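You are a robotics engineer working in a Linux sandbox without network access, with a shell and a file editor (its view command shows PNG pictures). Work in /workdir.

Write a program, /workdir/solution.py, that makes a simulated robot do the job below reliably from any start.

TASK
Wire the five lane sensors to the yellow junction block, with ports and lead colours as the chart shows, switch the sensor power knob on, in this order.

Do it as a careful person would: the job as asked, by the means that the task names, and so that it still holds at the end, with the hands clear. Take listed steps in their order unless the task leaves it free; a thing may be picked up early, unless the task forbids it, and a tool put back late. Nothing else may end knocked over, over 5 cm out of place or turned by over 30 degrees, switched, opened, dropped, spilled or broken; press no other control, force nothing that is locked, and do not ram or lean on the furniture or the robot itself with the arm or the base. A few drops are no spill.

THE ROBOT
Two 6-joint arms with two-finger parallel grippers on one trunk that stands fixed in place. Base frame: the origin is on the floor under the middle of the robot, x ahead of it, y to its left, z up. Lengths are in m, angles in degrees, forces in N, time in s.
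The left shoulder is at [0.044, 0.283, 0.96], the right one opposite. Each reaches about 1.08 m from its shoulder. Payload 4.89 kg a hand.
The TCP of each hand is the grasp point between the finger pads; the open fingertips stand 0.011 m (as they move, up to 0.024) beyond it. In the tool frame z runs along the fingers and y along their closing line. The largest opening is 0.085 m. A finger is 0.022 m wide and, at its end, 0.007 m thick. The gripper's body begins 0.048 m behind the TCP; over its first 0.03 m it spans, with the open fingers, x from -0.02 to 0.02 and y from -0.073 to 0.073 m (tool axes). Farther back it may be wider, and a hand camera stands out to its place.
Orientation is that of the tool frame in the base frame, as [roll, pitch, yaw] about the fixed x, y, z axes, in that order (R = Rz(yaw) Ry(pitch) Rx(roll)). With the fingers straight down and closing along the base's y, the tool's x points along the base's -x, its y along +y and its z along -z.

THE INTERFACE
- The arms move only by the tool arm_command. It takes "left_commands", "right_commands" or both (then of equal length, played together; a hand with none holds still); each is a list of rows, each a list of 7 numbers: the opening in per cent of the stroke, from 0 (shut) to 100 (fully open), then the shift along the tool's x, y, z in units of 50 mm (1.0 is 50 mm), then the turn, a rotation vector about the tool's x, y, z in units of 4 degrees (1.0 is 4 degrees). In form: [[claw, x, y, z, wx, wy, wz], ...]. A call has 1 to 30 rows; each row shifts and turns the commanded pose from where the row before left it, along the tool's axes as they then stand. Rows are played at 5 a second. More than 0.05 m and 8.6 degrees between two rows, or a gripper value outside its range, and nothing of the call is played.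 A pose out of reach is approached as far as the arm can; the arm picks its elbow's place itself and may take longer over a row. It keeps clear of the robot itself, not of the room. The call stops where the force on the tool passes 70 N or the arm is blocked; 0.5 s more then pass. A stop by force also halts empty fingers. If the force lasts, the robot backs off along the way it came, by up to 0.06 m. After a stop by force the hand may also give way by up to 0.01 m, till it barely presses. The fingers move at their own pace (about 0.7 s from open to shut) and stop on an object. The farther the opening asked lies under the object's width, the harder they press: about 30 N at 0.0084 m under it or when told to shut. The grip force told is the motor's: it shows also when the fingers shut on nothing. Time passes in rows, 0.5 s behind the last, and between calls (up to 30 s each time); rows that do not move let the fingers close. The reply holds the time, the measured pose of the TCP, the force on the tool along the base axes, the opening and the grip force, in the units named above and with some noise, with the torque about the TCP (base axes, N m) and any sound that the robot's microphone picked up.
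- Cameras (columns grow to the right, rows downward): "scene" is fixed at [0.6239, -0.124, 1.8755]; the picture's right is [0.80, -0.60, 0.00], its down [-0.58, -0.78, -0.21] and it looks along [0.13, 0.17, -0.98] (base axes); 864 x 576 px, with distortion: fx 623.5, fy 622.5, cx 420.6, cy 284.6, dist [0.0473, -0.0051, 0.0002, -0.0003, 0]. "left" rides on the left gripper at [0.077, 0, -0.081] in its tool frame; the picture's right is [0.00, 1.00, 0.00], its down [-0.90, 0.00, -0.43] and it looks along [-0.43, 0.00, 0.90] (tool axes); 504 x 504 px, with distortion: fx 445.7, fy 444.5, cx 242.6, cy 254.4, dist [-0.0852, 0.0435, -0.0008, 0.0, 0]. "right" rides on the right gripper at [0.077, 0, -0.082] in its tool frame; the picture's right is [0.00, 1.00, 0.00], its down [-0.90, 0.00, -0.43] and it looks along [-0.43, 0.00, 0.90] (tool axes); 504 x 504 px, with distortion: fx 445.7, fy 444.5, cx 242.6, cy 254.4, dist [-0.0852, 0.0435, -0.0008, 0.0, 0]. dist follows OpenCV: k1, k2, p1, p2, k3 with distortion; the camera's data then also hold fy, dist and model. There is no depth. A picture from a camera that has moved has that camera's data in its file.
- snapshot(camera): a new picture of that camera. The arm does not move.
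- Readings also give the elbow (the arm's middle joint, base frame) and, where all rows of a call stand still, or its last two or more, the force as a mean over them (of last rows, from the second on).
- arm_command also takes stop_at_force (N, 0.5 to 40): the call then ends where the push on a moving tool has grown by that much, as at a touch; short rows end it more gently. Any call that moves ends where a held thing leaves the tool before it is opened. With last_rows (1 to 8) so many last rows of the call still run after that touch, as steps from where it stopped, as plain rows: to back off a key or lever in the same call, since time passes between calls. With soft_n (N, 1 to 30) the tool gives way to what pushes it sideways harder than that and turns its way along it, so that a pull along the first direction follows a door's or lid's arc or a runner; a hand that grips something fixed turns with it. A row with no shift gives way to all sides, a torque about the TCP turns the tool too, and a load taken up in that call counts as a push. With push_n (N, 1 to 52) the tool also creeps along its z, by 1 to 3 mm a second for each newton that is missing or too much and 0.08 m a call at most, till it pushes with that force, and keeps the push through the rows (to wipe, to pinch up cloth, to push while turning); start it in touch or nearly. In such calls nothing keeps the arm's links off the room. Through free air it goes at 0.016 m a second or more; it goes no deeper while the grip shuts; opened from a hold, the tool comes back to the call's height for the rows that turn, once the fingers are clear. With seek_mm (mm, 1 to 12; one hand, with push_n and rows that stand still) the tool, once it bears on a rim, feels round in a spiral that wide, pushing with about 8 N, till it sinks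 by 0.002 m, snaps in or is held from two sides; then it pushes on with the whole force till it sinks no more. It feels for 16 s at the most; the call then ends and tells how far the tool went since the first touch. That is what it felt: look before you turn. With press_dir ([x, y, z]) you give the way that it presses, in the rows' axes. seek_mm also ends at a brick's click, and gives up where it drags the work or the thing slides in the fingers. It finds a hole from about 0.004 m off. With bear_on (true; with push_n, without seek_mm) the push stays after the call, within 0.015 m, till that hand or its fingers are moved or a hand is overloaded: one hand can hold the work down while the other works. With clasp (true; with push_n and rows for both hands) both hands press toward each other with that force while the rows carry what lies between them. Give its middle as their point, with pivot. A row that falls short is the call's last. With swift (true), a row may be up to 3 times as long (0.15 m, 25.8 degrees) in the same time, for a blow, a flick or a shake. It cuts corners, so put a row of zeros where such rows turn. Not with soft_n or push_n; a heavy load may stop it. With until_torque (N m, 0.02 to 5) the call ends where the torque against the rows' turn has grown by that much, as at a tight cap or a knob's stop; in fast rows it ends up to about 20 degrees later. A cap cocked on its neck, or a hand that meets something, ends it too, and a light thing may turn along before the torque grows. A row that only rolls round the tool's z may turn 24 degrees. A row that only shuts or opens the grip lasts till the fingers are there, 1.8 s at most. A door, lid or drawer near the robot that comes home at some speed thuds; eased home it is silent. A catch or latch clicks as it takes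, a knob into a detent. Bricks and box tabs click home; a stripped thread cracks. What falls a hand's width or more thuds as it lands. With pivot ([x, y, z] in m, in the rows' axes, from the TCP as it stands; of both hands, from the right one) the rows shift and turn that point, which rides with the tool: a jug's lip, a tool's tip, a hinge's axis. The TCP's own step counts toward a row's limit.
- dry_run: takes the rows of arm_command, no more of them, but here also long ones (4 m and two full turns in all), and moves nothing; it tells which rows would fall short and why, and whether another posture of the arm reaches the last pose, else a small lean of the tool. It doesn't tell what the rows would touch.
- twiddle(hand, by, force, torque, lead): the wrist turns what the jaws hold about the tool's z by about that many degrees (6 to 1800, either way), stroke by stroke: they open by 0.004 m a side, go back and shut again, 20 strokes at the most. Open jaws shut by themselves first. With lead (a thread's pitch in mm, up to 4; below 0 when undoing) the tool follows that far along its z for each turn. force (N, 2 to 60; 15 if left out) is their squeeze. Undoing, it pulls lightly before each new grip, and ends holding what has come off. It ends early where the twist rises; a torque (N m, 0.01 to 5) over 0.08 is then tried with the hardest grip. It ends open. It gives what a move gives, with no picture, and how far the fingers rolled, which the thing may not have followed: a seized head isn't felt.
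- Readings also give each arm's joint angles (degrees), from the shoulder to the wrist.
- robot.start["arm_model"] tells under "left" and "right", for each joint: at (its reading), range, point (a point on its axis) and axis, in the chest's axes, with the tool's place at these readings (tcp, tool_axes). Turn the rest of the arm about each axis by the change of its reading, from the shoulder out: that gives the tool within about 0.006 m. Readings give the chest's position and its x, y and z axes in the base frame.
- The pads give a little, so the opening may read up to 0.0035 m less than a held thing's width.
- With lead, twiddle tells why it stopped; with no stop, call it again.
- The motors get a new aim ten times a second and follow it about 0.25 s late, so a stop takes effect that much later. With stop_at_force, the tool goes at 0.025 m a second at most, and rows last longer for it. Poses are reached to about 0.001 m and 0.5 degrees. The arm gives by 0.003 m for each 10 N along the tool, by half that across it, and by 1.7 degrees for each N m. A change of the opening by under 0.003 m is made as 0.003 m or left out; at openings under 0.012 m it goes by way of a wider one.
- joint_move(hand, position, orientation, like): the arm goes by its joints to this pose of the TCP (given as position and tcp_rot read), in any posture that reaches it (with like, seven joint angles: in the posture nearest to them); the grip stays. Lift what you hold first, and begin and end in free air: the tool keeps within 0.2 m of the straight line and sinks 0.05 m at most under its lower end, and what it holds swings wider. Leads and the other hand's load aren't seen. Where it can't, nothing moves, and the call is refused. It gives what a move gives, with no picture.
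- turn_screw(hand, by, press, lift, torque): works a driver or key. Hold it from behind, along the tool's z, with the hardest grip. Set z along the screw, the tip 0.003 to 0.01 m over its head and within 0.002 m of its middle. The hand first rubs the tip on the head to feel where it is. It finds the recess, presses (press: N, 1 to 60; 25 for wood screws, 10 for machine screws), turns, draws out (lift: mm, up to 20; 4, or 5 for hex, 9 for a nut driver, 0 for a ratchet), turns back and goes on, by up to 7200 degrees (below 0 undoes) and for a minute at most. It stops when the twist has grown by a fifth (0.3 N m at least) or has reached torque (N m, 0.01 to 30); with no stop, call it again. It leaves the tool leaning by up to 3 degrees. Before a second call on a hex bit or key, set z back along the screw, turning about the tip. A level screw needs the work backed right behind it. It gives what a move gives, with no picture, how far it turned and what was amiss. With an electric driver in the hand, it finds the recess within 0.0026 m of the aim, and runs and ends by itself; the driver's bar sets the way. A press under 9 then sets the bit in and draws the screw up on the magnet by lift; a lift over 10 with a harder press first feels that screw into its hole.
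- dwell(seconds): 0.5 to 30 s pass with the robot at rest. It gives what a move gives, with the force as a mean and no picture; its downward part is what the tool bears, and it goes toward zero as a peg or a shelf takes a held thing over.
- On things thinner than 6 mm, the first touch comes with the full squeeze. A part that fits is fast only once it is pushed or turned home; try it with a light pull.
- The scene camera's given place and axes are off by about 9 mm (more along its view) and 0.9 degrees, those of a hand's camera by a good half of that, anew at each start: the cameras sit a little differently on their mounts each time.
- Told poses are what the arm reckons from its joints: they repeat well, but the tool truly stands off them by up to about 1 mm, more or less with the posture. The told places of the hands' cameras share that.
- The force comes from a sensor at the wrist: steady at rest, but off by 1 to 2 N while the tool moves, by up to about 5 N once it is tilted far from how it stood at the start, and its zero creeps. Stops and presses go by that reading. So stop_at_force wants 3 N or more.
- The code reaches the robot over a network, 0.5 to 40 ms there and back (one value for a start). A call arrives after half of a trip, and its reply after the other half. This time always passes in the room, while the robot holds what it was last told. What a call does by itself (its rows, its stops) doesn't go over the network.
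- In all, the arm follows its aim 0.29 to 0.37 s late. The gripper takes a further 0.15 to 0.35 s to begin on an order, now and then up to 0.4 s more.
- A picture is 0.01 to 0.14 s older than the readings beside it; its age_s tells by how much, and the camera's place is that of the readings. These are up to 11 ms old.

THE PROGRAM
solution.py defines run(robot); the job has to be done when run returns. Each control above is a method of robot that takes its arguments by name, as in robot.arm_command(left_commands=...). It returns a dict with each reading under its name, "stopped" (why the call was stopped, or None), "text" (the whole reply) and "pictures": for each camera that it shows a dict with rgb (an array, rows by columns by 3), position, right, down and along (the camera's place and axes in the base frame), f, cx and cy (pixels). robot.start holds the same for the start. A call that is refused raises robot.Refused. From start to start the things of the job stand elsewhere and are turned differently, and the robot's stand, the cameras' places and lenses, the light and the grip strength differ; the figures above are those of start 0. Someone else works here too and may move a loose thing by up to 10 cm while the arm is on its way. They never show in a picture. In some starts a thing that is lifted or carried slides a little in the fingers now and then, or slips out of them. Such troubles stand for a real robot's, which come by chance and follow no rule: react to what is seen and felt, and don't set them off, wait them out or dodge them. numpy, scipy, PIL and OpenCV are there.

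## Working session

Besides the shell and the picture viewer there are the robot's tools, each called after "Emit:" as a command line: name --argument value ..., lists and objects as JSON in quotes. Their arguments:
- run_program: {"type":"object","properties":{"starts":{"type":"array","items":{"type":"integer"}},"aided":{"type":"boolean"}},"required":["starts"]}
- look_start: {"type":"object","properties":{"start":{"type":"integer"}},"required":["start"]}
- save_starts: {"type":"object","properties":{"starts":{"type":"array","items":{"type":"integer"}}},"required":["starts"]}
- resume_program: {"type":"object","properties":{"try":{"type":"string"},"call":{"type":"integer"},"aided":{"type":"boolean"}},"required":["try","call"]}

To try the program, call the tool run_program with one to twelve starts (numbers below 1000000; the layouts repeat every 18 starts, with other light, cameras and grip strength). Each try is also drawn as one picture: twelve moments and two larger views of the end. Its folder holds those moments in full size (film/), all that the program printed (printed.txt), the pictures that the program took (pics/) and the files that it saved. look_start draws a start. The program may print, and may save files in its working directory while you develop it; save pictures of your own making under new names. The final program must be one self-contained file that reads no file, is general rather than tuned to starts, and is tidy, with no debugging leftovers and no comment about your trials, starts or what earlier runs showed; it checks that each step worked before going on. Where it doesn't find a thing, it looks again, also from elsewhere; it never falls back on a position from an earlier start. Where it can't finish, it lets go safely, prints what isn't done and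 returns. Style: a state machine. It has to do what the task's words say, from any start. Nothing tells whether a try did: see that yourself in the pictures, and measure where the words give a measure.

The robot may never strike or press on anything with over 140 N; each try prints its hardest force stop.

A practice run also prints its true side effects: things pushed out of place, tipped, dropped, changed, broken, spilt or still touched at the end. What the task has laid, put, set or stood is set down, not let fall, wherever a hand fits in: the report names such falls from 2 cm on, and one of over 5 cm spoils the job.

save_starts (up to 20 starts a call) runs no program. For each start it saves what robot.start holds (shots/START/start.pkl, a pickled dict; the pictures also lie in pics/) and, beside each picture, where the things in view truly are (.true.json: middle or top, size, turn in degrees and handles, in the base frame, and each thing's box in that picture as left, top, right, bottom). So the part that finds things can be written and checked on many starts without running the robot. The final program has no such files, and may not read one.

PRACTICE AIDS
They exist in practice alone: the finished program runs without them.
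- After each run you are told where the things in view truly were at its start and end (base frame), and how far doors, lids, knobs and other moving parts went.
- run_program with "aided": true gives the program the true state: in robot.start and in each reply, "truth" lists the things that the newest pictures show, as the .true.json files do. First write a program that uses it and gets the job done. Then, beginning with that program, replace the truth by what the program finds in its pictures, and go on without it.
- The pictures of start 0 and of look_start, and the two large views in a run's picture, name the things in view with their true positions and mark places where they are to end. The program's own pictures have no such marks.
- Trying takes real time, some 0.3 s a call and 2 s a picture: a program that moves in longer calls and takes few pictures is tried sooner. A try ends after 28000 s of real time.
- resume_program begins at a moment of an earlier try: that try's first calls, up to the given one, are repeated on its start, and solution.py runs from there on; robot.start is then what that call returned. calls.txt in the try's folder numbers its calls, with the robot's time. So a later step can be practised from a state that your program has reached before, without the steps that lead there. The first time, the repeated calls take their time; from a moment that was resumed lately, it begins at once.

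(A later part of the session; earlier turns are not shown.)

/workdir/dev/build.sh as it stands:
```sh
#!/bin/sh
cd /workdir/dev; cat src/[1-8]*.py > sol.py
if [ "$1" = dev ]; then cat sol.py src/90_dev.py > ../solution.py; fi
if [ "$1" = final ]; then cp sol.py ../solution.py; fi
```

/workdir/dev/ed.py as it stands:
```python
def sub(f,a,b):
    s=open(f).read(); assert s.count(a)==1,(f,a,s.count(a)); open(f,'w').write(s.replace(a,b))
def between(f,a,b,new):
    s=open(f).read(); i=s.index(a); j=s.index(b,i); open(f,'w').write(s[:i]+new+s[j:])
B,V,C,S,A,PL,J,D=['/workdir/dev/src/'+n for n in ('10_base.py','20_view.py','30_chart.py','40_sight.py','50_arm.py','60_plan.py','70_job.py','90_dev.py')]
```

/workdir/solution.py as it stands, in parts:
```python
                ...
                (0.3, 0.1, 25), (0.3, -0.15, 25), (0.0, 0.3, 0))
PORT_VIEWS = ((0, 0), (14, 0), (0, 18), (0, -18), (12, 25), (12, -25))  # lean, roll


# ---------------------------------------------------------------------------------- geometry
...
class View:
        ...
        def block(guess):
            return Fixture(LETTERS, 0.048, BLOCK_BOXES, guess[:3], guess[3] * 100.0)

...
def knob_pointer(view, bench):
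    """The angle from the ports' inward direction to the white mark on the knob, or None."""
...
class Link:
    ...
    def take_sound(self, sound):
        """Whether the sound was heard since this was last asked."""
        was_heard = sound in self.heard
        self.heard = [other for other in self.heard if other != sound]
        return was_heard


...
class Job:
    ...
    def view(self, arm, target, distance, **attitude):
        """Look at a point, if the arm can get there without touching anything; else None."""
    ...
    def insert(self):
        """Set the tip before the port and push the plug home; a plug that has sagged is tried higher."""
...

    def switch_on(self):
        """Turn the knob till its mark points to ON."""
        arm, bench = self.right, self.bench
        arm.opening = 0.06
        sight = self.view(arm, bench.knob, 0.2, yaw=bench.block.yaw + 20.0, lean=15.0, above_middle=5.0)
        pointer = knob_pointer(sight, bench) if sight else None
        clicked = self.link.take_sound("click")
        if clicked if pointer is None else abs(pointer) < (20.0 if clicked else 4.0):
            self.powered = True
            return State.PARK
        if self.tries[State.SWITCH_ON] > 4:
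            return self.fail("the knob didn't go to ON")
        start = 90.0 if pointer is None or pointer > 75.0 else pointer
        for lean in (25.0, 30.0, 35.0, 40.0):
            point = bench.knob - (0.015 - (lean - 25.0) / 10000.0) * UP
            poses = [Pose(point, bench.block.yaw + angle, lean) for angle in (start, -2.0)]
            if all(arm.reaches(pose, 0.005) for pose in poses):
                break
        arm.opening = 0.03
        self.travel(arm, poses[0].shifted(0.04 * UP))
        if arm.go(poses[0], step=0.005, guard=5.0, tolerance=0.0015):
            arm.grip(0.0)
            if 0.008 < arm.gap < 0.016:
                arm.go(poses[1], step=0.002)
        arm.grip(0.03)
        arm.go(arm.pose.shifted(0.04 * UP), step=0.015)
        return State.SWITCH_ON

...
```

Emit:
run_program --starts '[1000,1001,1002,1003,1004,1005,1006,1007,1008,1009,1010,1011]'

```text
start 1000: the program ran to its end; ended at 604 s after 291 calls; force stops 0; side effects: none; picture: runs/021_start1000/film.png
truly, at the start (base frame, m): yellow lead middle [0.623, 0.09, 0.743]; yellow plug middle [0.637, 0.432, 0.747], turned 3.0 degrees; yellow plug middle [0.609, -0.252, 0.747], turned 2.0 degrees; red lead middle [0.714, 0.246, 0.743]; red plug middle [0.761, 0.598, 0.747], turned -4.0 degrees; red plug middle [0.668, -0.105, 0.747], turned -5.0 degrees; blue lead middle [0.833, 0.235, 0.744]; blue plug middle [0.85, 0.575, 0.747], turned 175.0 degrees; blue plug middle [0.809, -0.106, 0.748], turned -12.0 degrees; green lead middle [0.684, 0.137, 0.743]; green plug middle [0.726, 0.489, 0.747], turned 165.0 degrees; green plug middle [0.644, -0.215, 0.747], turned 159.0 degrees; grey lead middle [0.808, 0.093, 0.743]; grey plug middle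 [0.772, 0.432, 0.747], turned 170.0 degrees; grey plug middle [0.851, -0.247, 0.747], turned -178.0 degrees; sensor power knob middle [0.918, -0.025, 0.829], turned to 0.0 degrees (shut 0.0, open 90.0)
truly, at the end (base frame, m): yellow lead middle [0.727, 0.158, 0.758]; yellow plug middle [0.853, 0.4, 0.779], turned -65.0 degrees; yellow plug middle [0.853, -0.097, 0.78], turned -87.0 degrees; red lead middle [0.724, 0.234, 0.752]; red plug middle [0.853, -0.001, 0.78], turned -89.0 degrees; blue lead middle [0.733, 0.091, 0.753]; blue plug middle [0.853, 0.27, 0.78], turned 76.0 degrees; blue plug middle [0.853, -0.145, 0.78], turned 20.0 degrees; green lead middle [0.677, 0.124, 0.754]; green plug middle [0.853, 0.205, 0.78], turned -84.0 degrees; green plug middle [0.853, 0.047, 0.78], turned 106.0 degrees; grey lead middle [0.714, 0.151, 0.753]; grey plug middle [0.853, 0.335, 0.78], turned -86.0 degrees; grey plug middle [0.853, 0.095, 0.78], turned -89.0 degrees; sensor power knob middle [0.918, -0.025, 0.829], turned to 90.0 degrees (shut 0.0, open 90.0)
truly, parts that move: sensor power knob turns from 0 (shut) to 90 (open) degrees: 0 at the start, 0 to 90 on the way, 90 at the end
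All five sensors are wired and the power is on.

start 1001: the program ran to its end; ended at 632 s after 303 calls; force stops 0; side effects: none; picture: runs/021_start1001/film.png
truly, at the start (base frame, m): yellow lead middle [0.618, -0.008, 0.743]; yellow plug middle [0.627, 0.335, 0.747], turned 2.0 degrees; yellow plug middle [0.608, -0.351, 0.747], turned 8.0 degrees; red lead middle [0.745, 0.134, 0.743]; red plug middle [0.77, 0.488, 0.747], turned -1.0 degrees; red plug middle [0.721, -0.219, 0.747], turned -1.0 degrees; blue lead middle [0.69, 0.108, 0.743]; blue plug middle [0.698, 0.45, 0.747], turned 4.0 degrees; blue plug middle [0.684, -0.235, 0.747], turned 10.0 degrees; green lead middle [0.654, -0.05, 0.743]; green plug middle [0.641, 0.303, 0.747], turned 179.0 degrees; green plug middle [0.648, -0.404, 0.747], turned -2.0 degrees; grey lead middle [0.765, -0.039, 0.743]; grey plug middle [0.795, 0.302, 0.747], turned 169.0 degrees; grey plug middle [0.737, -0.38, 0.747], turned 171.0 degrees; sensor power knob middle [0.918, -0.125, 0.829], turned to 0.0 degrees (shut 0.0, open 90.0)
truly, at the end (base frame, m): yellow lead middle [0.73, 0.047, 0.762]; yellow plug middle [0.853, 0.3, 0.78], turned 93.0 degrees; yellow plug middle [0.853, -0.197, 0.78], turned -94.0 degrees; red lead middle [0.715, 0.12, 0.752]; red plug middle [0.853, 0.365, 0.78], turned -89.0 degrees; red plug middle [0.853, -0.101, 0.78], turned -97.0 degrees; blue lead middle [0.709, -0.022, 0.755]; blue plug middle [0.853, 0.17, 0.78], turned -88.0 degrees; blue plug middle [0.853, -0.245, 0.78], turned -99.0 degrees; green lead middle [0.678, 0.015, 0.755]; green plug middle [0.853, 0.105, 0.78], turned -88.0 degrees; green plug middle [0.853, -0.053,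 0.78], turned -111.0 degrees; grey lead middle [0.699, 0.078, 0.754]; grey plug middle [0.853, 0.235, 0.78], turned -88.0 degrees; grey plug middle [0.853, -0.005, 0.78], turned -118.0 degrees; sensor power knob middle [0.918, -0.125, 0.829], turned to 90.0 degrees (shut 0.0, open 90.0)
truly, parts that move: sensor power knob turns from 0 (shut) to 90 (open) degrees: 0 at the start, 0 to 90 on the way, 90 at the end
All five sensors are wired and the power is on.

start 1002: the program ran to its end; ended at 801 s after 345 calls; force stops 0; side effects: none; picture: runs/021_start1002/film.png
truly, at the start (base frame, m): yellow lead middle [0.616, 0.165, 0.743]; yellow plug middle [0.616, 0.507, 0.747], turned 6.0 degrees; yellow plug middle [0.617, -0.178, 0.747], turned 5.0 degrees; red lead middle [0.655, 0.096, 0.743]; red plug middle [0.671, 0.45, 0.747], turned 1.0 degrees; red plug middle [0.641, -0.258, 0.747], turned 0.0 degrees; blue lead middle [0.711, 0.168, 0.743]; blue plug middle [0.71, 0.511, 0.747], turned 12.0 degrees; blue plug middle [0.714, -0.174, 0.747], turned 3.0 degrees; green lead middle [0.744, 0.15, 0.743]; green plug middle [0.745, 0.504, 0.747], turned 173.0 degrees; green plug middle [0.745, -0.204, 0.747], turned 169.0 degrees; grey lead middle [0.815, 0.092, 0.743]; grey plug middle [0.797, 0.434, 0.747], turned 177.0 degrees; grey plug middle [0.835, -0.25, 0.747], turned 180.0 degrees; sensor power knob middle [0.918, -0.025, 0.829], turned to 0.0 degrees (shut 0.0, open 90.0)
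truly, at the end (base frame, m): yellow lead middle [0.729, 0.149, 0.758]; yellow plug middle [0.853, 0.4, 0.78], turned -94.0 degrees; yellow plug middle [0.853, -0.097, 0.78], turned -164.0 degrees; red lead middle [0.709, 0.235, 0.758]; red plug middle [0.853, 0.465, 0.78], turned -124.0 degrees; red plug middle [0.853, -0.001, 0.78], turned 96.0 degrees; blue lead middle [0.708, 0.068, 0.753]; blue plug middle [0.853, 0.27, 0.78], turned -78.0 degrees; blue plug middle [0.853, -0.145, 0.78], turned -90.0 degrees; green lead middle [0.792, 0.069, 0.757]; green plug middle [0.853, 0.205, 0.78], turned 52.0 degrees; green plug middle [0.853, 0.047, 0.78], turned -92.0 degrees; grey lead middle [0.726, 0.156, 0.753]; grey plug middle [0.853, 0.335, 0.78], turned -56.0 degrees; grey plug middle [0.853, 0.095, 0.779], turned -95.0 degrees; sensor power knob middle [0.918, -0.025, 0.829], turned to 90.0 degrees (shut 0.0, open 90.0)
truly, parts that move: sensor power knob turns from 0 (shut) to 90 (open) degrees: 0 at the start, 0 to 90 on the way, 90 at the end
All five sensors are wired and the power is on.

start 1003: the program ran to its end; ended at 658 s after 314 calls; force stops 0; side effects: none; picture: runs/021_start1003/film.png
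truly, at the start (base frame, m): yellow lead middle [0.617, 0.122, 0.743]; yellow plug middle [0.623, 0.465, 0.747], turned 4.0 degrees; yellow plug middle [0.611, -0.22, 0.747], turned 3.0 degrees; red lead middle [0.674, 0.06, 0.743]; red plug middle [0.669, 0.415, 0.747], turned 5.0 degrees; red plug middle [0.681, -0.294, 0.747], turned 4.0 degrees; blue lead middle [0.736, 0.24, 0.743]; blue plug middle [0.798, 0.575, 0.747], turned 173.0 degrees; blue plug middle [0.693, -0.099, 0.747], turned -10.0 degrees; green lead middle [0.794, 0.191, 0.744]; green plug middle [0.745, 0.536, 0.747], turned 176.0 degrees; green plug middle [0.842, -0.157, 0.747], turned 8.0 degrees; grey lead middle [0.796, 0.145, 0.746]; grey plug middle [0.822, 0.487, 0.747], turned 179.0 degrees; grey plug middle [0.781, -0.198, 0.747], turned -3.0 degrees; sensor power knob middle [0.918, -0.025, 0.829], turned to 0.0 degrees (shut 0.0, open 90.0)
truly, at the end (base frame, m): yellow lead middle [0.73, 0.149, 0.757]; yellow plug middle [0.853, 0.4, 0.78], turned 120.0 degrees; yellow plug middle [0.853, -0.097, 0.78], turned 95.0 degrees; red lead middle [0.709, 0.233, 0.754]; red plug middle [0.853, 0.465, 0.78], turned 95.0 degrees; red plug middle [0.853, -0.001, 0.78], turned -91.0 degrees; blue lead middle [0.712, 0.083, 0.752]; blue plug middle [0.853, 0.27, 0.78], turned 81.0 degrees; blue plug middle [0.853, -0.145, 0.78], turned 105.0 degrees; green lead middle [0.816, 0.101, 0.758]; green plug middle [0.853, 0.205, 0.78], turned -88.0 degrees; green plug middle [0.853, 0.047, 0.78], turned -90.0 degrees; grey lead middle [0.776, 0.233, 0.762]; grey plug middle [0.853, 0.335, 0.78], turned -90.0 degrees; grey plug middle [0.853, 0.095, 0.78], turned 84.0 degrees; sensor power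 knob middle [0.918, -0.025, 0.829], turned to 90.0 degrees (shut 0.0, open 90.0)
truly, parts that move: sensor power knob turns from 0 (shut) to 90 (open) degrees: 0 at the start, 0 to 90 on the way, 90 at the end
All five sensors are wired and the power is on.

start 1004: the simulator could not run this start; take another

start 1005: the program ran to its end; ended at 606 s after 288 calls; force stops 0; side effects: none; picture: runs/021_start1005/film.png
truly, at the start (base frame, m): yellow lead middle [0.613, 0.039, 0.743]; yellow plug middle [0.627, 0.381, 0.747], turned 3.0 degrees; yellow plug middle [0.599, -0.303, 0.747], turned 2.0 degrees; red lead middle [0.666, 0.068, 0.743]; red plug middle [0.661, 0.422, 0.747], turned 4.0 degrees; red plug middle [0.673, -0.287, 0.747], turned 4.0 degrees; blue lead middle [0.776, 0.079, 0.744]; blue plug middle [0.792, 0.419, 0.747], turned -3.0 degrees; blue plug middle [0.759, -0.259, 0.747], turned -178.0 degrees; green lead middle [0.785, -0.081, 0.743]; green plug middle [0.749, 0.267, 0.747], turned -179.0 degrees; green plug middle [0.823, -0.431, 0.747], turned 7.0 degrees; grey lead middle [0.799, -0.01, 0.743]; grey plug middle [0.823, 0.327, 0.747], turned 160.0 degrees; grey plug middle [0.767, -0.346, 0.747], turned 175.0 degrees; sensor power knob middle [0.918, -0.175, 0.829], turned to 0.0 degrees (shut 0.0, open 90.0)
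truly, at the end (base frame, m): yellow lead middle [0.73, -0.004, 0.758]; yellow plug middle [0.853, 0.25, 0.78], turned 62.0 degrees; yellow plug middle [0.853, -0.247, 0.78], turned -93.0 degrees; red lead middle [0.713, 0.074, 0.753]; red plug middle [0.853, 0.315, 0.78], turned -88.0 degrees; red plug middle [0.853, -0.151, 0.78], turned 93.0 degrees; blue lead middle [0.751, -0.032, 0.754]; blue plug middle [0.853, 0.12, 0.78], turned 71.0 degrees; blue plug middle [0.853, -0.295, 0.78], turned 89.0 degrees; green lead middle [0.788, -0.019, 0.757]; green plug middle [0.853, 0.055, 0.78], turned -86.0 degrees; green plug middle [0.853, -0.103, 0.78], turned 93.0 degrees; grey lead middle [0.793, -0.011, 0.76]; grey plug middle [0.853, 0.185, 0.78], turned -90.0 degrees; grey plug middle [0.853, -0.055, 0.78], turned -113.0 degrees; sensor power knob middle [0.918, -0.175, 0.829], turned to 90.0 degrees (shut 0.0, open 90.0)
truly, parts that move: sensor power knob turns from 0 (shut) to 90 (open) degrees: 0 at the start, 0 to 90 on the way, 90 at the end
All five sensors are wired and the power is on.

start 1006: the program ran to its end; ended at 660 s after 310 calls; force stops 0; side effects: none; picture: runs/021_start1006/film.png
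truly, at the start (base frame, m): yellow lead middle [0.616, 0.122, 0.743]; yellow plug middle [0.616, 0.465, 0.747], turned 5.0 degrees; yellow plug middle [0.617, -0.22, 0.747], turned 4.0 degrees; red lead middle [0.656, 0.103, 0.743]; red plug middle [0.648, 0.458, 0.747], turned 5.0 degrees; red plug middle [0.665, -0.251, 0.747], turned 4.0 degrees; blue lead middle [0.688, -0.005, 0.743]; blue plug middle [0.689, 0.338, 0.747], turned 11.0 degrees; blue plug middle [0.689, -0.347, 0.747], turned 4.0 degrees; green lead middle [0.807, 0.032, 0.743]; green plug middle [0.818, 0.387, 0.747], turned 171.0 degrees; green plug middle [0.798, -0.322, 0.747], turned 167.0 degrees; grey lead middle [0.752, -0.007, 0.743]; grey plug middle [0.78, 0.335, 0.747], turned 170.0 degrees; grey plug middle [0.726, -0.348, 0.747], turned 172.0 degrees; sensor power knob middle [0.918, -0.075, 0.829], turned to 0.0 degrees (shut 0.0, open 90.0)
truly, at the end (base frame, m): yellow lead middle [0.727, 0.102, 0.759]; yellow plug middle [0.853, 0.35, 0.78], turned -80.0 degrees; yellow plug middle [0.853, -0.147, 0.78], turned -90.0 degrees; red lead middle [0.717, 0.161, 0.755]; red plug middle [0.853, 0.415, 0.78], turned -68.0 degrees; red plug middle [0.853, -0.051, 0.78], turned -91.0 degrees; blue lead middle [0.713, -0.001, 0.754]; blue plug middle [0.853, 0.22, 0.78], turned -86.0 degrees; blue plug middle [0.853, -0.195, 0.78], turned -90.0 degrees; green lead middle [0.792, 0.11, 0.765]; green plug middle [0.853, 0.155, 0.78], turned -91.0 degrees; green plug middle [0.853, -0.003, 0.78], turned -120.0 degrees; grey lead middle [0.716, 0.097, 0.754]; grey plug middle [0.853, 0.285, 0.78], turned -59.0 degrees; grey plug middle [0.853, 0.045, 0.78], turned -96.0 degrees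; sensor power knob middle [0.918, -0.075, 0.829], turned to 90.0 degrees (shut 0.0, open 90.0)
truly, parts that move: sensor power knob turns from 0 (shut) to 90 (open) degrees: 0 at the start, 0 to 90 on the way, 90 at the end
All five sensors are wired and the power is on.

start 1007: the program ran to its end; ended at 697 s after 331 calls; force stops 0; side effects: none; picture: runs/021_start1007/film.png
truly, at the start (base frame, m): yellow lead middle [0.744, 0.003, 0.744]; yellow plug middle [0.831, 0.325, 0.747], turned -33.0 degrees; yellow plug middle [0.701, -0.333, 0.747], turned 16.0 degrees; red lead middle [0.641, 0.055, 0.743]; red plug middle [0.646, 0.41, 0.747], turned 3.0 degrees; red plug middle [0.637, -0.299, 0.747], turned 2.0 degrees; blue lead middle [0.822, 0.222, 0.743]; blue plug middle [0.808, 0.564, 0.747], turned -178.0 degrees; blue plug middle [0.842, -0.119, 0.747], turned 5.0 degrees; green lead middle [0.793, 0.145, 0.743]; green plug middle [0.748, 0.493, 0.747], turned -178.0 degrees; green plug middle [0.841, -0.204, 0.747], turned -178.0 degrees; grey lead middle [0.787, 0.134, 0.744]; grey plug middle [0.798, 0.476, 0.747], turned -2.0 degrees; grey plug middle [0.779, -0.208, 0.747], turned 176.0 degrees; sensor power knob middle [0.918, -0.075, 0.829], turned to 0.0 degrees (shut 0.0, open 90.0)
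truly, at the end (base frame, m): yellow lead middle [0.755, 0.076, 0.753]; yellow plug middle [0.853, 0.35, 0.78], turned -77.0 degrees; yellow plug middle [0.852, -0.147, 0.78], turned -105.0 degrees; red lead middle [0.713, 0.167, 0.753]; red plug middle [0.853, 0.415, 0.78], turned -88.0 degrees; red plug middle [0.853, -0.051, 0.78], turned 98.0 degrees; blue lead middle [0.789, 0.052, 0.757]; blue plug middle [0.853, 0.22, 0.78], turned -90.0 degrees; blue plug middle [0.853, -0.195, 0.78], turned 89.0 degrees; green lead middle [0.805, 0.083, 0.755]; green plug middle [0.853, 0.155, 0.78], turned 89.0 degrees; green plug middle [0.853, -0.003, 0.78], turned -93.0 degrees; grey lead middle [0.77, 0.097, 0.755]; grey plug middle [0.853, 0.285, 0.78], turned -88.0 degrees; grey plug middle [0.853, 0.045, 0.78], turned 104.0 degrees; sensor power knob middle [0.918, -0.075, 0.829], turned to 90.0 degrees (shut 0.0, open 90.0)
truly, parts that move: sensor power knob turns from 0 (shut) to 90 (open) degrees: 0 at the start, 0 to 90 on the way, 90 at the end
All five sensors are wired and the power is on.

start 1008: the program ran to its end; ended at 644 s after 302 calls; force stops 0; side effects: none; picture: runs/021_start1008/film.png
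truly, at the start (base frame, m): yellow lead middle [0.608, 0.093, 0.743]; yellow plug middle [0.598, 0.436, 0.747], turned 7.0 degrees; yellow plug middle [0.618, -0.249, 0.747], turned 6.0 degrees; red lead middle [0.66, 0.127, 0.743]; red plug middle [0.649, 0.481, 0.747], turned 5.0 degrees; red plug middle [0.671, -0.227, 0.747], turned 4.0 degrees; blue lead middle [0.704, 0.1, 0.743]; blue plug middle [0.705, 0.442, 0.747], turned 10.0 degrees; blue plug middle [0.705, -0.242, 0.747], turned 3.0 degrees; green lead middle [0.743, 0.027, 0.743]; green plug middle [0.746, 0.381, 0.747], turned 172.0 degrees; green plug middle [0.742, -0.328, 0.747], turned 168.0 degrees; grey lead middle [0.833, 0.141, 0.743]; grey plug middle [0.822, 0.483, 0.747], turned 176.0 degrees; grey plug middle [0.845, -0.201, 0.747], turned 179.0 degrees; sensor power knob middle [0.918, -0.075, 0.829], turned to 0.0 degrees (shut 0.0, open 90.0)
truly, at the end (base frame, m): yellow lead middle [0.728, 0.101, 0.76]; yellow plug middle [0.853, 0.35, 0.78], turned 87.0 degrees; yellow plug middle [0.853, -0.147, 0.78], turned -89.0 degrees; red lead middle [0.709, 0.174, 0.754]; red plug middle [0.853, 0.415, 0.78], turned -88.0 degrees; red plug middle [0.853, -0.051, 0.78], turned -78.0 degrees; blue lead middle [0.719, 0.044, 0.753]; blue plug middle [0.853, 0.22, 0.78], turned -76.0 degrees; blue plug middle [0.853, -0.195, 0.78], turned -89.0 degrees; green lead middle [0.68, 0.079, 0.753]; green plug middle [0.853, 0.155, 0.78], turned -9.0 degrees; green plug middle [0.853, -0.003, 0.78], turned -92.0 degrees; grey lead middle [0.7, 0.112, 0.753]; grey plug middle [0.853, 0.285, 0.78], turned 69.0 degrees; grey plug middle [0.853, 0.045, 0.78], turned 91.0 degrees; sensor power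 knob middle [0.918, -0.075, 0.829], turned to 90.0 degrees (shut 0.0, open 90.0)
truly, parts that move: sensor power knob turns from 0 (shut) to 90 (open) degrees: 0 at the start, 0 to 90 on the way, 90 at the end
All five sensors are wired and the power is on.

start 1009: the program ran to its end; ended at 680 s after 320 calls; force stops 0; side effects: none; picture: runs/021_start1009/film.png
truly, at the start (base frame, m): yellow lead middle [0.678, 0.239, 0.744]; yellow plug middle [0.711, 0.578, 0.747], turned -2.0 degrees; yellow plug middle [0.629, -0.098, 0.747], turned 174.0 degrees; red lead middle [0.664, 0.03, 0.745]; red plug middle [0.653, 0.36, 0.747], turned -16.0 degrees; red plug middle [0.731, -0.306, 0.747], turned 177.0 degrees; blue lead middle [0.67, 0.112, 0.746]; blue plug middle [0.687, 0.445, 0.747], turned 19.0 degrees; blue plug middle [0.631, -0.227, 0.747], turned 176.0 degrees; green lead middle [0.738, 0.049, 0.743]; green plug middle [0.807, 0.395, 0.747], turned 160.0 degrees; green plug middle [0.68, -0.296, 0.747], turned 178.0 degrees; grey lead middle [0.845, 0.222, 0.743]; grey plug middle [0.862, 0.56, 0.747], turned -14.0 degrees; grey plug middle [0.843, -0.119, 0.747], turned 177.0 degrees; sensor power knob middle [0.918, -0.025, 0.829], turned to 0.0 degrees (shut 0.0, open 90.0)
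truly, at the end (base frame, m): yellow lead middle [0.733, 0.15, 0.757]; yellow plug middle [0.853, 0.4, 0.78], turned -88.0 degrees; yellow plug middle [0.853, -0.097, 0.78], turned 99.0 degrees; red lead middle [0.722, 0.214, 0.754]; red plug middle [0.853, 0.465, 0.78], turned 85.0 degrees; red plug middle [0.853, -0.001, 0.78], turned -95.0 degrees; blue lead middle [0.723, 0.089, 0.757]; blue plug middle [0.853, 0.27, 0.78], turned -92.0 degrees; blue plug middle [0.853, -0.145, 0.78], turned -89.0 degrees; green lead middle [0.698, 0.116, 0.752]; green plug middle [0.853, 0.205, 0.78], turned -72.0 degrees; green plug middle [0.853, 0.047, 0.78], turned -99.0 degrees; grey lead middle [0.714, 0.157, 0.751]; grey plug middle [0.853, 0.335, 0.78], turned -88.0 degrees; grey plug middle [0.853, 0.095, 0.78], turned -92.0 degrees; sensor power knob middle [0.918, -0.025, 0.829], turned to 90.0 degrees (shut 0.0, open 90.0)
truly, parts that move: sensor power knob turns from 0 (shut) to 90 (open) degrees: 0 at the start, 0 to 90 on the way, 90 at the end
All five sensors are wired and the power is on.

start 1010: the program ran to its end; ended at 649 s after 296 calls; force stops 0; side effects: none; picture: runs/021_start1010/film.png
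truly, at the start (base frame, m): yellow lead middle [0.664, 0.226, 0.743]; yellow plug middle [0.698, 0.567, 0.747], turned 2.0 degrees; yellow plug middle [0.63, -0.115, 0.747], turned 0.0 degrees; red lead middle [0.76, 0.073, 0.744]; red plug middle [0.669, 0.407, 0.748], turned -153.0 degrees; red plug middle [0.797, -0.263, 0.747], turned -20.0 degrees; blue lead middle [0.673, 0.134, 0.743]; blue plug middle [0.71, 0.473, 0.747], turned 177.0 degrees; blue plug middle [0.638, -0.206, 0.747], turned -2.0 degrees; green lead middle [0.81, 0.112, 0.743]; green plug middle [0.745, 0.459, 0.747], turned 125.0 degrees; green plug middle [0.865, -0.237, 0.747], turned 95.0 degrees; grey lead middle [0.751, 0.082, 0.744]; grey plug middle [0.792, 0.421, 0.747], turned 174.0 degrees; grey plug middle [0.754, -0.259, 0.747], turned 6.0 degrees; sensor power knob middle [0.918, -0.025, 0.829], turned to 0.0 degrees (shut 0.0, open 90.0)
truly, at the end (base frame, m): yellow lead middle [0.728, 0.151, 0.758]; yellow plug middle [0.853, 0.4, 0.78], turned -93.0 degrees; yellow plug middle [0.853, -0.097, 0.78], turned -92.0 degrees; red lead middle [0.732, 0.201, 0.756]; red plug middle [0.853, 0.465, 0.78], turned 100.0 degrees; red plug middle [0.853, -0.001, 0.78], turned 119.0 degrees; blue lead middle [0.707, 0.067, 0.753]; blue plug middle [0.853, 0.27, 0.78], turned 79.0 degrees; blue plug middle [0.853, -0.145, 0.78], turned -93.0 degrees; green lead middle [0.785, 0.1, 0.756]; green plug middle [0.852, 0.205, 0.78], turned 76.0 degrees; green plug middle [0.853, 0.047, 0.78], turned -90.0 degrees; grey lead middle [0.724, 0.139, 0.754]; grey plug middle [0.853, 0.335, 0.78], turned -90.0 degrees; grey plug middle [0.853, 0.095, 0.78], turned -91.0 degrees; sensor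 power knob middle [0.918, -0.025, 0.829], turned to 90.0 degrees (shut 0.0, open 90.0)
truly, parts that move: sensor power knob turns from 0 (shut) to 90 (open) degrees: 0 at the start, 0 to 90 on the way, 90 at the end
All five sensors are wired and the power is on.

start 1011: the program ran to its end; ended at 726 s after 336 calls; force stops 0; side effects: none; picture: runs/021_start1011/film.png
truly, at the start (base frame, m): yellow lead middle [0.712, 0.154, 0.745]; yellow plug middle [0.708, 0.495, 0.747], turned 177.0 degrees; yellow plug middle [0.718, -0.186, 0.748], turned 1.0 degrees; red lead middle [0.641, -0.04, 0.744]; red plug middle [0.672, 0.313, 0.747], turned 175.0 degrees; red plug middle [0.612, -0.393, 0.747], turned -4.0 degrees; blue lead middle [0.67, -0.038, 0.743]; blue plug middle [0.602, 0.297, 0.747], turned 28.0 degrees; blue plug middle [0.739, -0.374, 0.747], turned 17.0 degrees; green lead middle [0.699, -0.037, 0.744]; green plug middle [0.755, 0.312, 0.747], turned 168.0 degrees; green plug middle [0.654, -0.384, 0.747], turned -179.0 degrees; grey lead middle [0.84, 0.005, 0.743]; grey plug middle [0.827, 0.348, 0.747], turned 176.0 degrees; grey plug middle [0.855, -0.337, 0.747], turned 179.0 degrees; sensor power knob middle [0.918, -0.125, 0.829], turned to 0.0 degrees (shut 0.0, open 90.0)
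truly, at the end (base frame, m): yellow lead middle [0.727, 0.057, 0.755]; yellow plug middle [0.853, 0.3, 0.78], turned 37.0 degrees; yellow plug middle [0.853, -0.197, 0.78], turned 91.0 degrees; red lead middle [0.719, 0.115, 0.755]; red plug middle [0.853, 0.365, 0.779], turned 78.0 degrees; red plug middle [0.853, -0.101, 0.78], turned -95.0 degrees; blue lead middle [0.706, -0.033, 0.754]; blue plug middle [0.853, 0.17, 0.78], turned -68.0 degrees; blue plug middle [0.853, -0.245, 0.78], turned -68.0 degrees; green lead middle [0.772, -0.057, 0.755]; green plug middle [0.853, 0.105, 0.78], turned 82.0 degrees; green plug middle [0.853, -0.053, 0.78], turned -92.0 degrees; grey lead middle [0.733, 0.039, 0.756]; grey plug middle [0.853, 0.235, 0.78], turned 79.0 degrees; grey plug middle [0.853, -0.005, 0.78], turned -99.0 degrees; sensor power knob middle [0.918, -0.125, 0.829], turned to 90.0 degrees (shut 0.0, open 90.0)
truly, parts that move: sensor power knob turns from 0 (shut) to 90 (open) degrees: 0 at the start, 0 to 90 on the way, 90 at the end
All five sensors are wired and the power is on.
```

Emit:
look_start --start 140

```text
start 140: the simulator could not run this start; take another
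```

```bash
cd /workdir; ls -d runs/*start{14,32,104,122,140,1004} 2>/dev/null; tail -3 runs/018_start104/log.txt runs/019_start122/log.txt | cut -c1-150; cat dev/seq.py | head -30; python dev/seq.py 021 | cut -c1-260
```

```text
runs/011_start32
runs/012_start32
runs/013_start32
runs/018_start104
runs/019_start122
import sys,re,glob
ab={'EXAMINE':'E','PINCH':'p','CARRY':'c','INSERT':'i','INSPECT':'','LAY_DOWN':'LAY','DRAW_CLEAR':'DRAW','RESEAT':'RESEAT','VERIFY':' VERIFY','SEARCH':' SEARCH','SWITCH_ON':' K','GIVE_UP':' GIVEUP'}
for d in sorted(glob.glob(f'runs/{sys.argv[1]}_*'),key=lambda s:int(re.findall(r'start(\d+)',s)[0])):
    out='';L=open(d+'/log.txt').read().split('\n')
    for l in L:
        m=re.match(r'(\d+) == (\w+) (\w+ (\w) h)?',l)
        if m:
            s=m[2]
            if s=='EXAMINE': out+=f' {m[4]}:'
            elif s in ab: out+=ab[s] if len(ab[s])<2 or ab[s][0]==' ' else '.'+ab[s]
        elif re.search(r'! \w+ [\d.]+ seek',l): out+='s'
        elif re.search(r'! \w+ [\d.]+ rock',l): out+='r'
        elif 'pop' in l: out+='!POP'
        elif 'descend False' in l: out+='!d'
        elif 'grip 0.0' in l and ' gap' in l:
            g=float(re.search(r'gap ([\d.-]+)',l)[1])
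            if not 0.0135<g<0.016 and 'K' not in out: out+=f'(g{g*1000:.1f})'
        elif 'hold False' in l: out+='!lost'
        elif 'go failed' in l: out+='!g'
        elif 'MISSING' in l: out+=' ?'+''.join(re.findall(r"'(\w)'",l.split('MISSING')[1]))
        elif 'Error' in l: out+=' '+l
    print(d[5:],L[-2][:20],'|',out)
021_start1000 604 END cpu 26 |  A:pci B:pci C:pcis 4:pci 5:pci 3:pci 2:pci 1:pci E:pci F:pci VERIFY K K
021_start1001 632 END cpu 26 |  2:.DRAW(g32.0) 5:pci A:pci B:pci C:pci 3:pci 2:pci 1:pci E:pci F:pci 4:pci VERIFY K K
021_start1002 801 END cpu 30 |  5:pci A:pcirs B:pcis 4:pcis C:pcirsr!g!g.LAY 3:pci E:pci F:.DRAW(g32.0) F:pcir 2:pcis 1:pcis C:pci VERIFY K K
021_start1003 658 END cpu 27 |  B:.DRAW(g32.0) A:pci 5:pci C:.DRAW(g32.0) B:pci 4:pci 3:pcis E:pci F:pci 2:pci 1:pci C:pci VERIFY K K
021_start1005 606 END cpu 23 |  A:pci B:pci C:pci 5:pci 4:pci 3:pci 2:pci 1:pci E:pci F:pci VERIFY K K
021_start1006 660 END cpu 31 |  A:pci B:pci 5:.DRAW(g32.0) 5:pci 4:pci 3:pci 2:pci C:pci E:pci F:pci 1:pci VERIFY K K
021_start1007 697 END cpu 35 |  B:.DRAW(g31.9) F:.DRAW(g31.9) 5:pcir A:pci B:pci 4:pci C:pci 2:p!g.LAY 3:pci 2:pci 1:pci F:pcis E:pci VERIFY K K
021_start1008 644 END cpu 31 |  A:.DRAW(g32.0) 5:pci A:pci B:pci 4:pci C:pci 3:pci 2:pci E:pci F:pci 1:pci VERIFY K K
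021_start1009 680 END cpu 38 |  A:.DRAW(g31.9) 3:.DRAW(g31.9) ?5 A:pci 5:pci B:pci 4:pci 3:pci E:pci F:pci 2:pci 1:pci C:pci VERIFY K K
021_start1010 649 END cpu 30 |  5:pci A:pci B:pci C:pci 4:pci 3:pci E:pci F:pci 2:pcis 1:pcisr VERIFY K K
021_start1011 726 END cpu 37 |  5:pci A:pci B:pci 4:pcis 3:pci 1:pci C:pci 2:pci E: E:.DRAW!g!d(g31.6) E: E:.DRAW(g32.0) E:pci F:pci VERIFY K Ktail: option used in invalid context -- 3
```

```bash
cd /workdir && grep -h "pointer" runs/01[89]_*/log.txt runs/021_*/log.txt | awk '{print $3}' | sort -n | uniq -c | tr '\n' ';'; python - <<'E'
import sys; sys.path.insert(0,'dev')
from ed import *
sub(J,'''    def switch_on(self):
        """Turn the knob till its mark points to ON."""
        arm, bench = self.right, self.bench
        arm.opening = 0.06
        sight = self.view(arm, bench.knob, 0.2, yaw=bench.block.yaw + 20.0, lean=15.0, above_middle=5.0)
        pointer = knob_pointer(sight, bench) if sight else None
        clicked = self.link.take_sound("click")
''','''    def look_at_knob(self):
        """How far the knob's mark stands from ON, or None if no look shows it."""
        arm, bench = self.right, self.bench
        arm.opening = 0.06
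        for yaw, lean in KNOB_VIEWS:
            sight = self.view(arm, bench.knob, 0.2, yaw=bench.block.yaw + yaw, lean=lean, above_middle=5.0)
            pointer = knob_pointer(sight, bench) if sight else None
            if pointer is not None:
                return pointer
        return None

    def switch_on(self):
        """Turn the knob till its mark points to ON; a mark that doesn't show leaves the click to go by."""
        arm, bench = self.right, self.bench
        pointer = self.look_at_knob()
        clicked = self.link.take_sound("click")
''')
sub(B,'''(12, 25), (12, -25))  # lean, roll
''','''(12, 25), (12, -25))  # lean, roll
KNOB_VIEWS = ((20, 15), (-20, 15), (0, 30), (50, 25))  # yaw, lean
''')
E
sh dev/build.sh final; wc -l solution.py; awk 'length>120' solution.py | wc -l; grep -n "open(\|pickle\|truth\|print(\|#" solution.py | grep -v "# ---"; python -m py_compile solution.py && md5sum solution.py; grep -h "click" runs/021_*/log.txt | cut -c1-140 | head -30
```

```text
      3 1.0;     10 2.0;     15 3.0;      6 4.0;      1 5.0;      1 76.0;     10 77.0;     14 78.0;      7 79.0;      1 80.0;      2 81.0;1640 solution.py
0
31:# A plug along its axis, from the front face of its nut towards the tip.
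38:# How far a plug may be from a guess: along itself, aside, upwards, in yaw and in pitch.
45:# The fixtures. Boxes are (front, back, half length, top), from the middle of the row of ports
46:# inwards and from the bench upwards.
53:# The gripper, with its fingers nearly shut.
60:# Rows of a command, without the opening: their units, a rest, and a rocking about the closing line.
65:# How the hands work.
77:# Where the hand cameras look from, relative to a fixture.
78:CALIBRATION_VIEWS = ((35, 30, 0.2, 0.0), (0, 40, 0.18, 0.07),  # yaw, lean, distance, aside
80:CHART_VIEWS = ((0.1, 0), (0.25, 0), (-0.05, 0), (0.2, -25), (0.15, 25), (0.4, 0))  # aside, yaw
81:SEARCH_VIEWS = ((0.08, 0.1, -10), (0.08, -0.12, -10), (0.2, 0.3, 0),  # in front, outwards, lean
83:PORT_VIEWS = ((0, 0), (14, 0), (0, 18), (0, -18), (12, 25), (12, -25))  # lean, roll
84:KNOB_VIEWS = ((20, 15), (-20, 15), (0, 30), (50, 25))  # yaw, lean
1079:            print(f"Stopped: {self.trouble}.")
1081:            print("Not done: no lead is plugged in.")
1084:                print(f"Not done: {end}.")
1085:        print("All five sensors are wired and the power is on." if self.powered else "Not done: the power is not on.")
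e326f161b67c57280c216008ecccdfa7  solution.py
592     ! right   ([917.5 -25.5 828.1] y-1 l26 r-0) F [-3.5, -5.9, 4.8] gap 0.0122 click 
620     ! right   ([ 917.5 -124.9  827.4] y-1 l25 r-0) F [2.9, -3.1, 3.8] gap 0.012 click 
789     ! right   ([917.2 -25.5 827.1] y-1 l25 r-0) F [-1.7, -0.9, 5.2] gap 0.0125 click 
646     ! right   ([915.9 -25.2 826.1] y-1 l25 r-0) F [2.3, -1.4, 4.3] gap 0.012 click 
593     ! right   ([ 917.1 -174.8  827.8] y-1 l25 r-0) F [4.1, -5.4, 4.1] gap 0.0121 click 
646     ! right   ([918.8 -74.9 827.6] y-1 l26 r-0) F [7.9, -1.0, 4.2] gap 0.012 click 
685     ! right   ([917.1 -75.8 827.5] y-1 l25 r-0) F [-2.4, -5.6, 6.5] gap 0.0121 click 
632     ! right   ([916.9 -74.8 827.2] y-1 l25 r-0) F [-1.9, -5.5, 2.1] gap 0.012 click 
668     ! right   ([918.  -24.8 827.1] y-1 l25 r-0) F [2.4, -0.4, 4.9] gap 0.0121 click 
637     ! right   ([917.2 -23.7 827.2] y-1 l26 r-0) F [2.4, -4.9, 4.4] gap 0.0124 click 
714     ! right   ([ 918.1 -125.4  827.5] y-1 l25 r-0) F [6.8, -3.2, 1.1] gap 0.0124 click 
```

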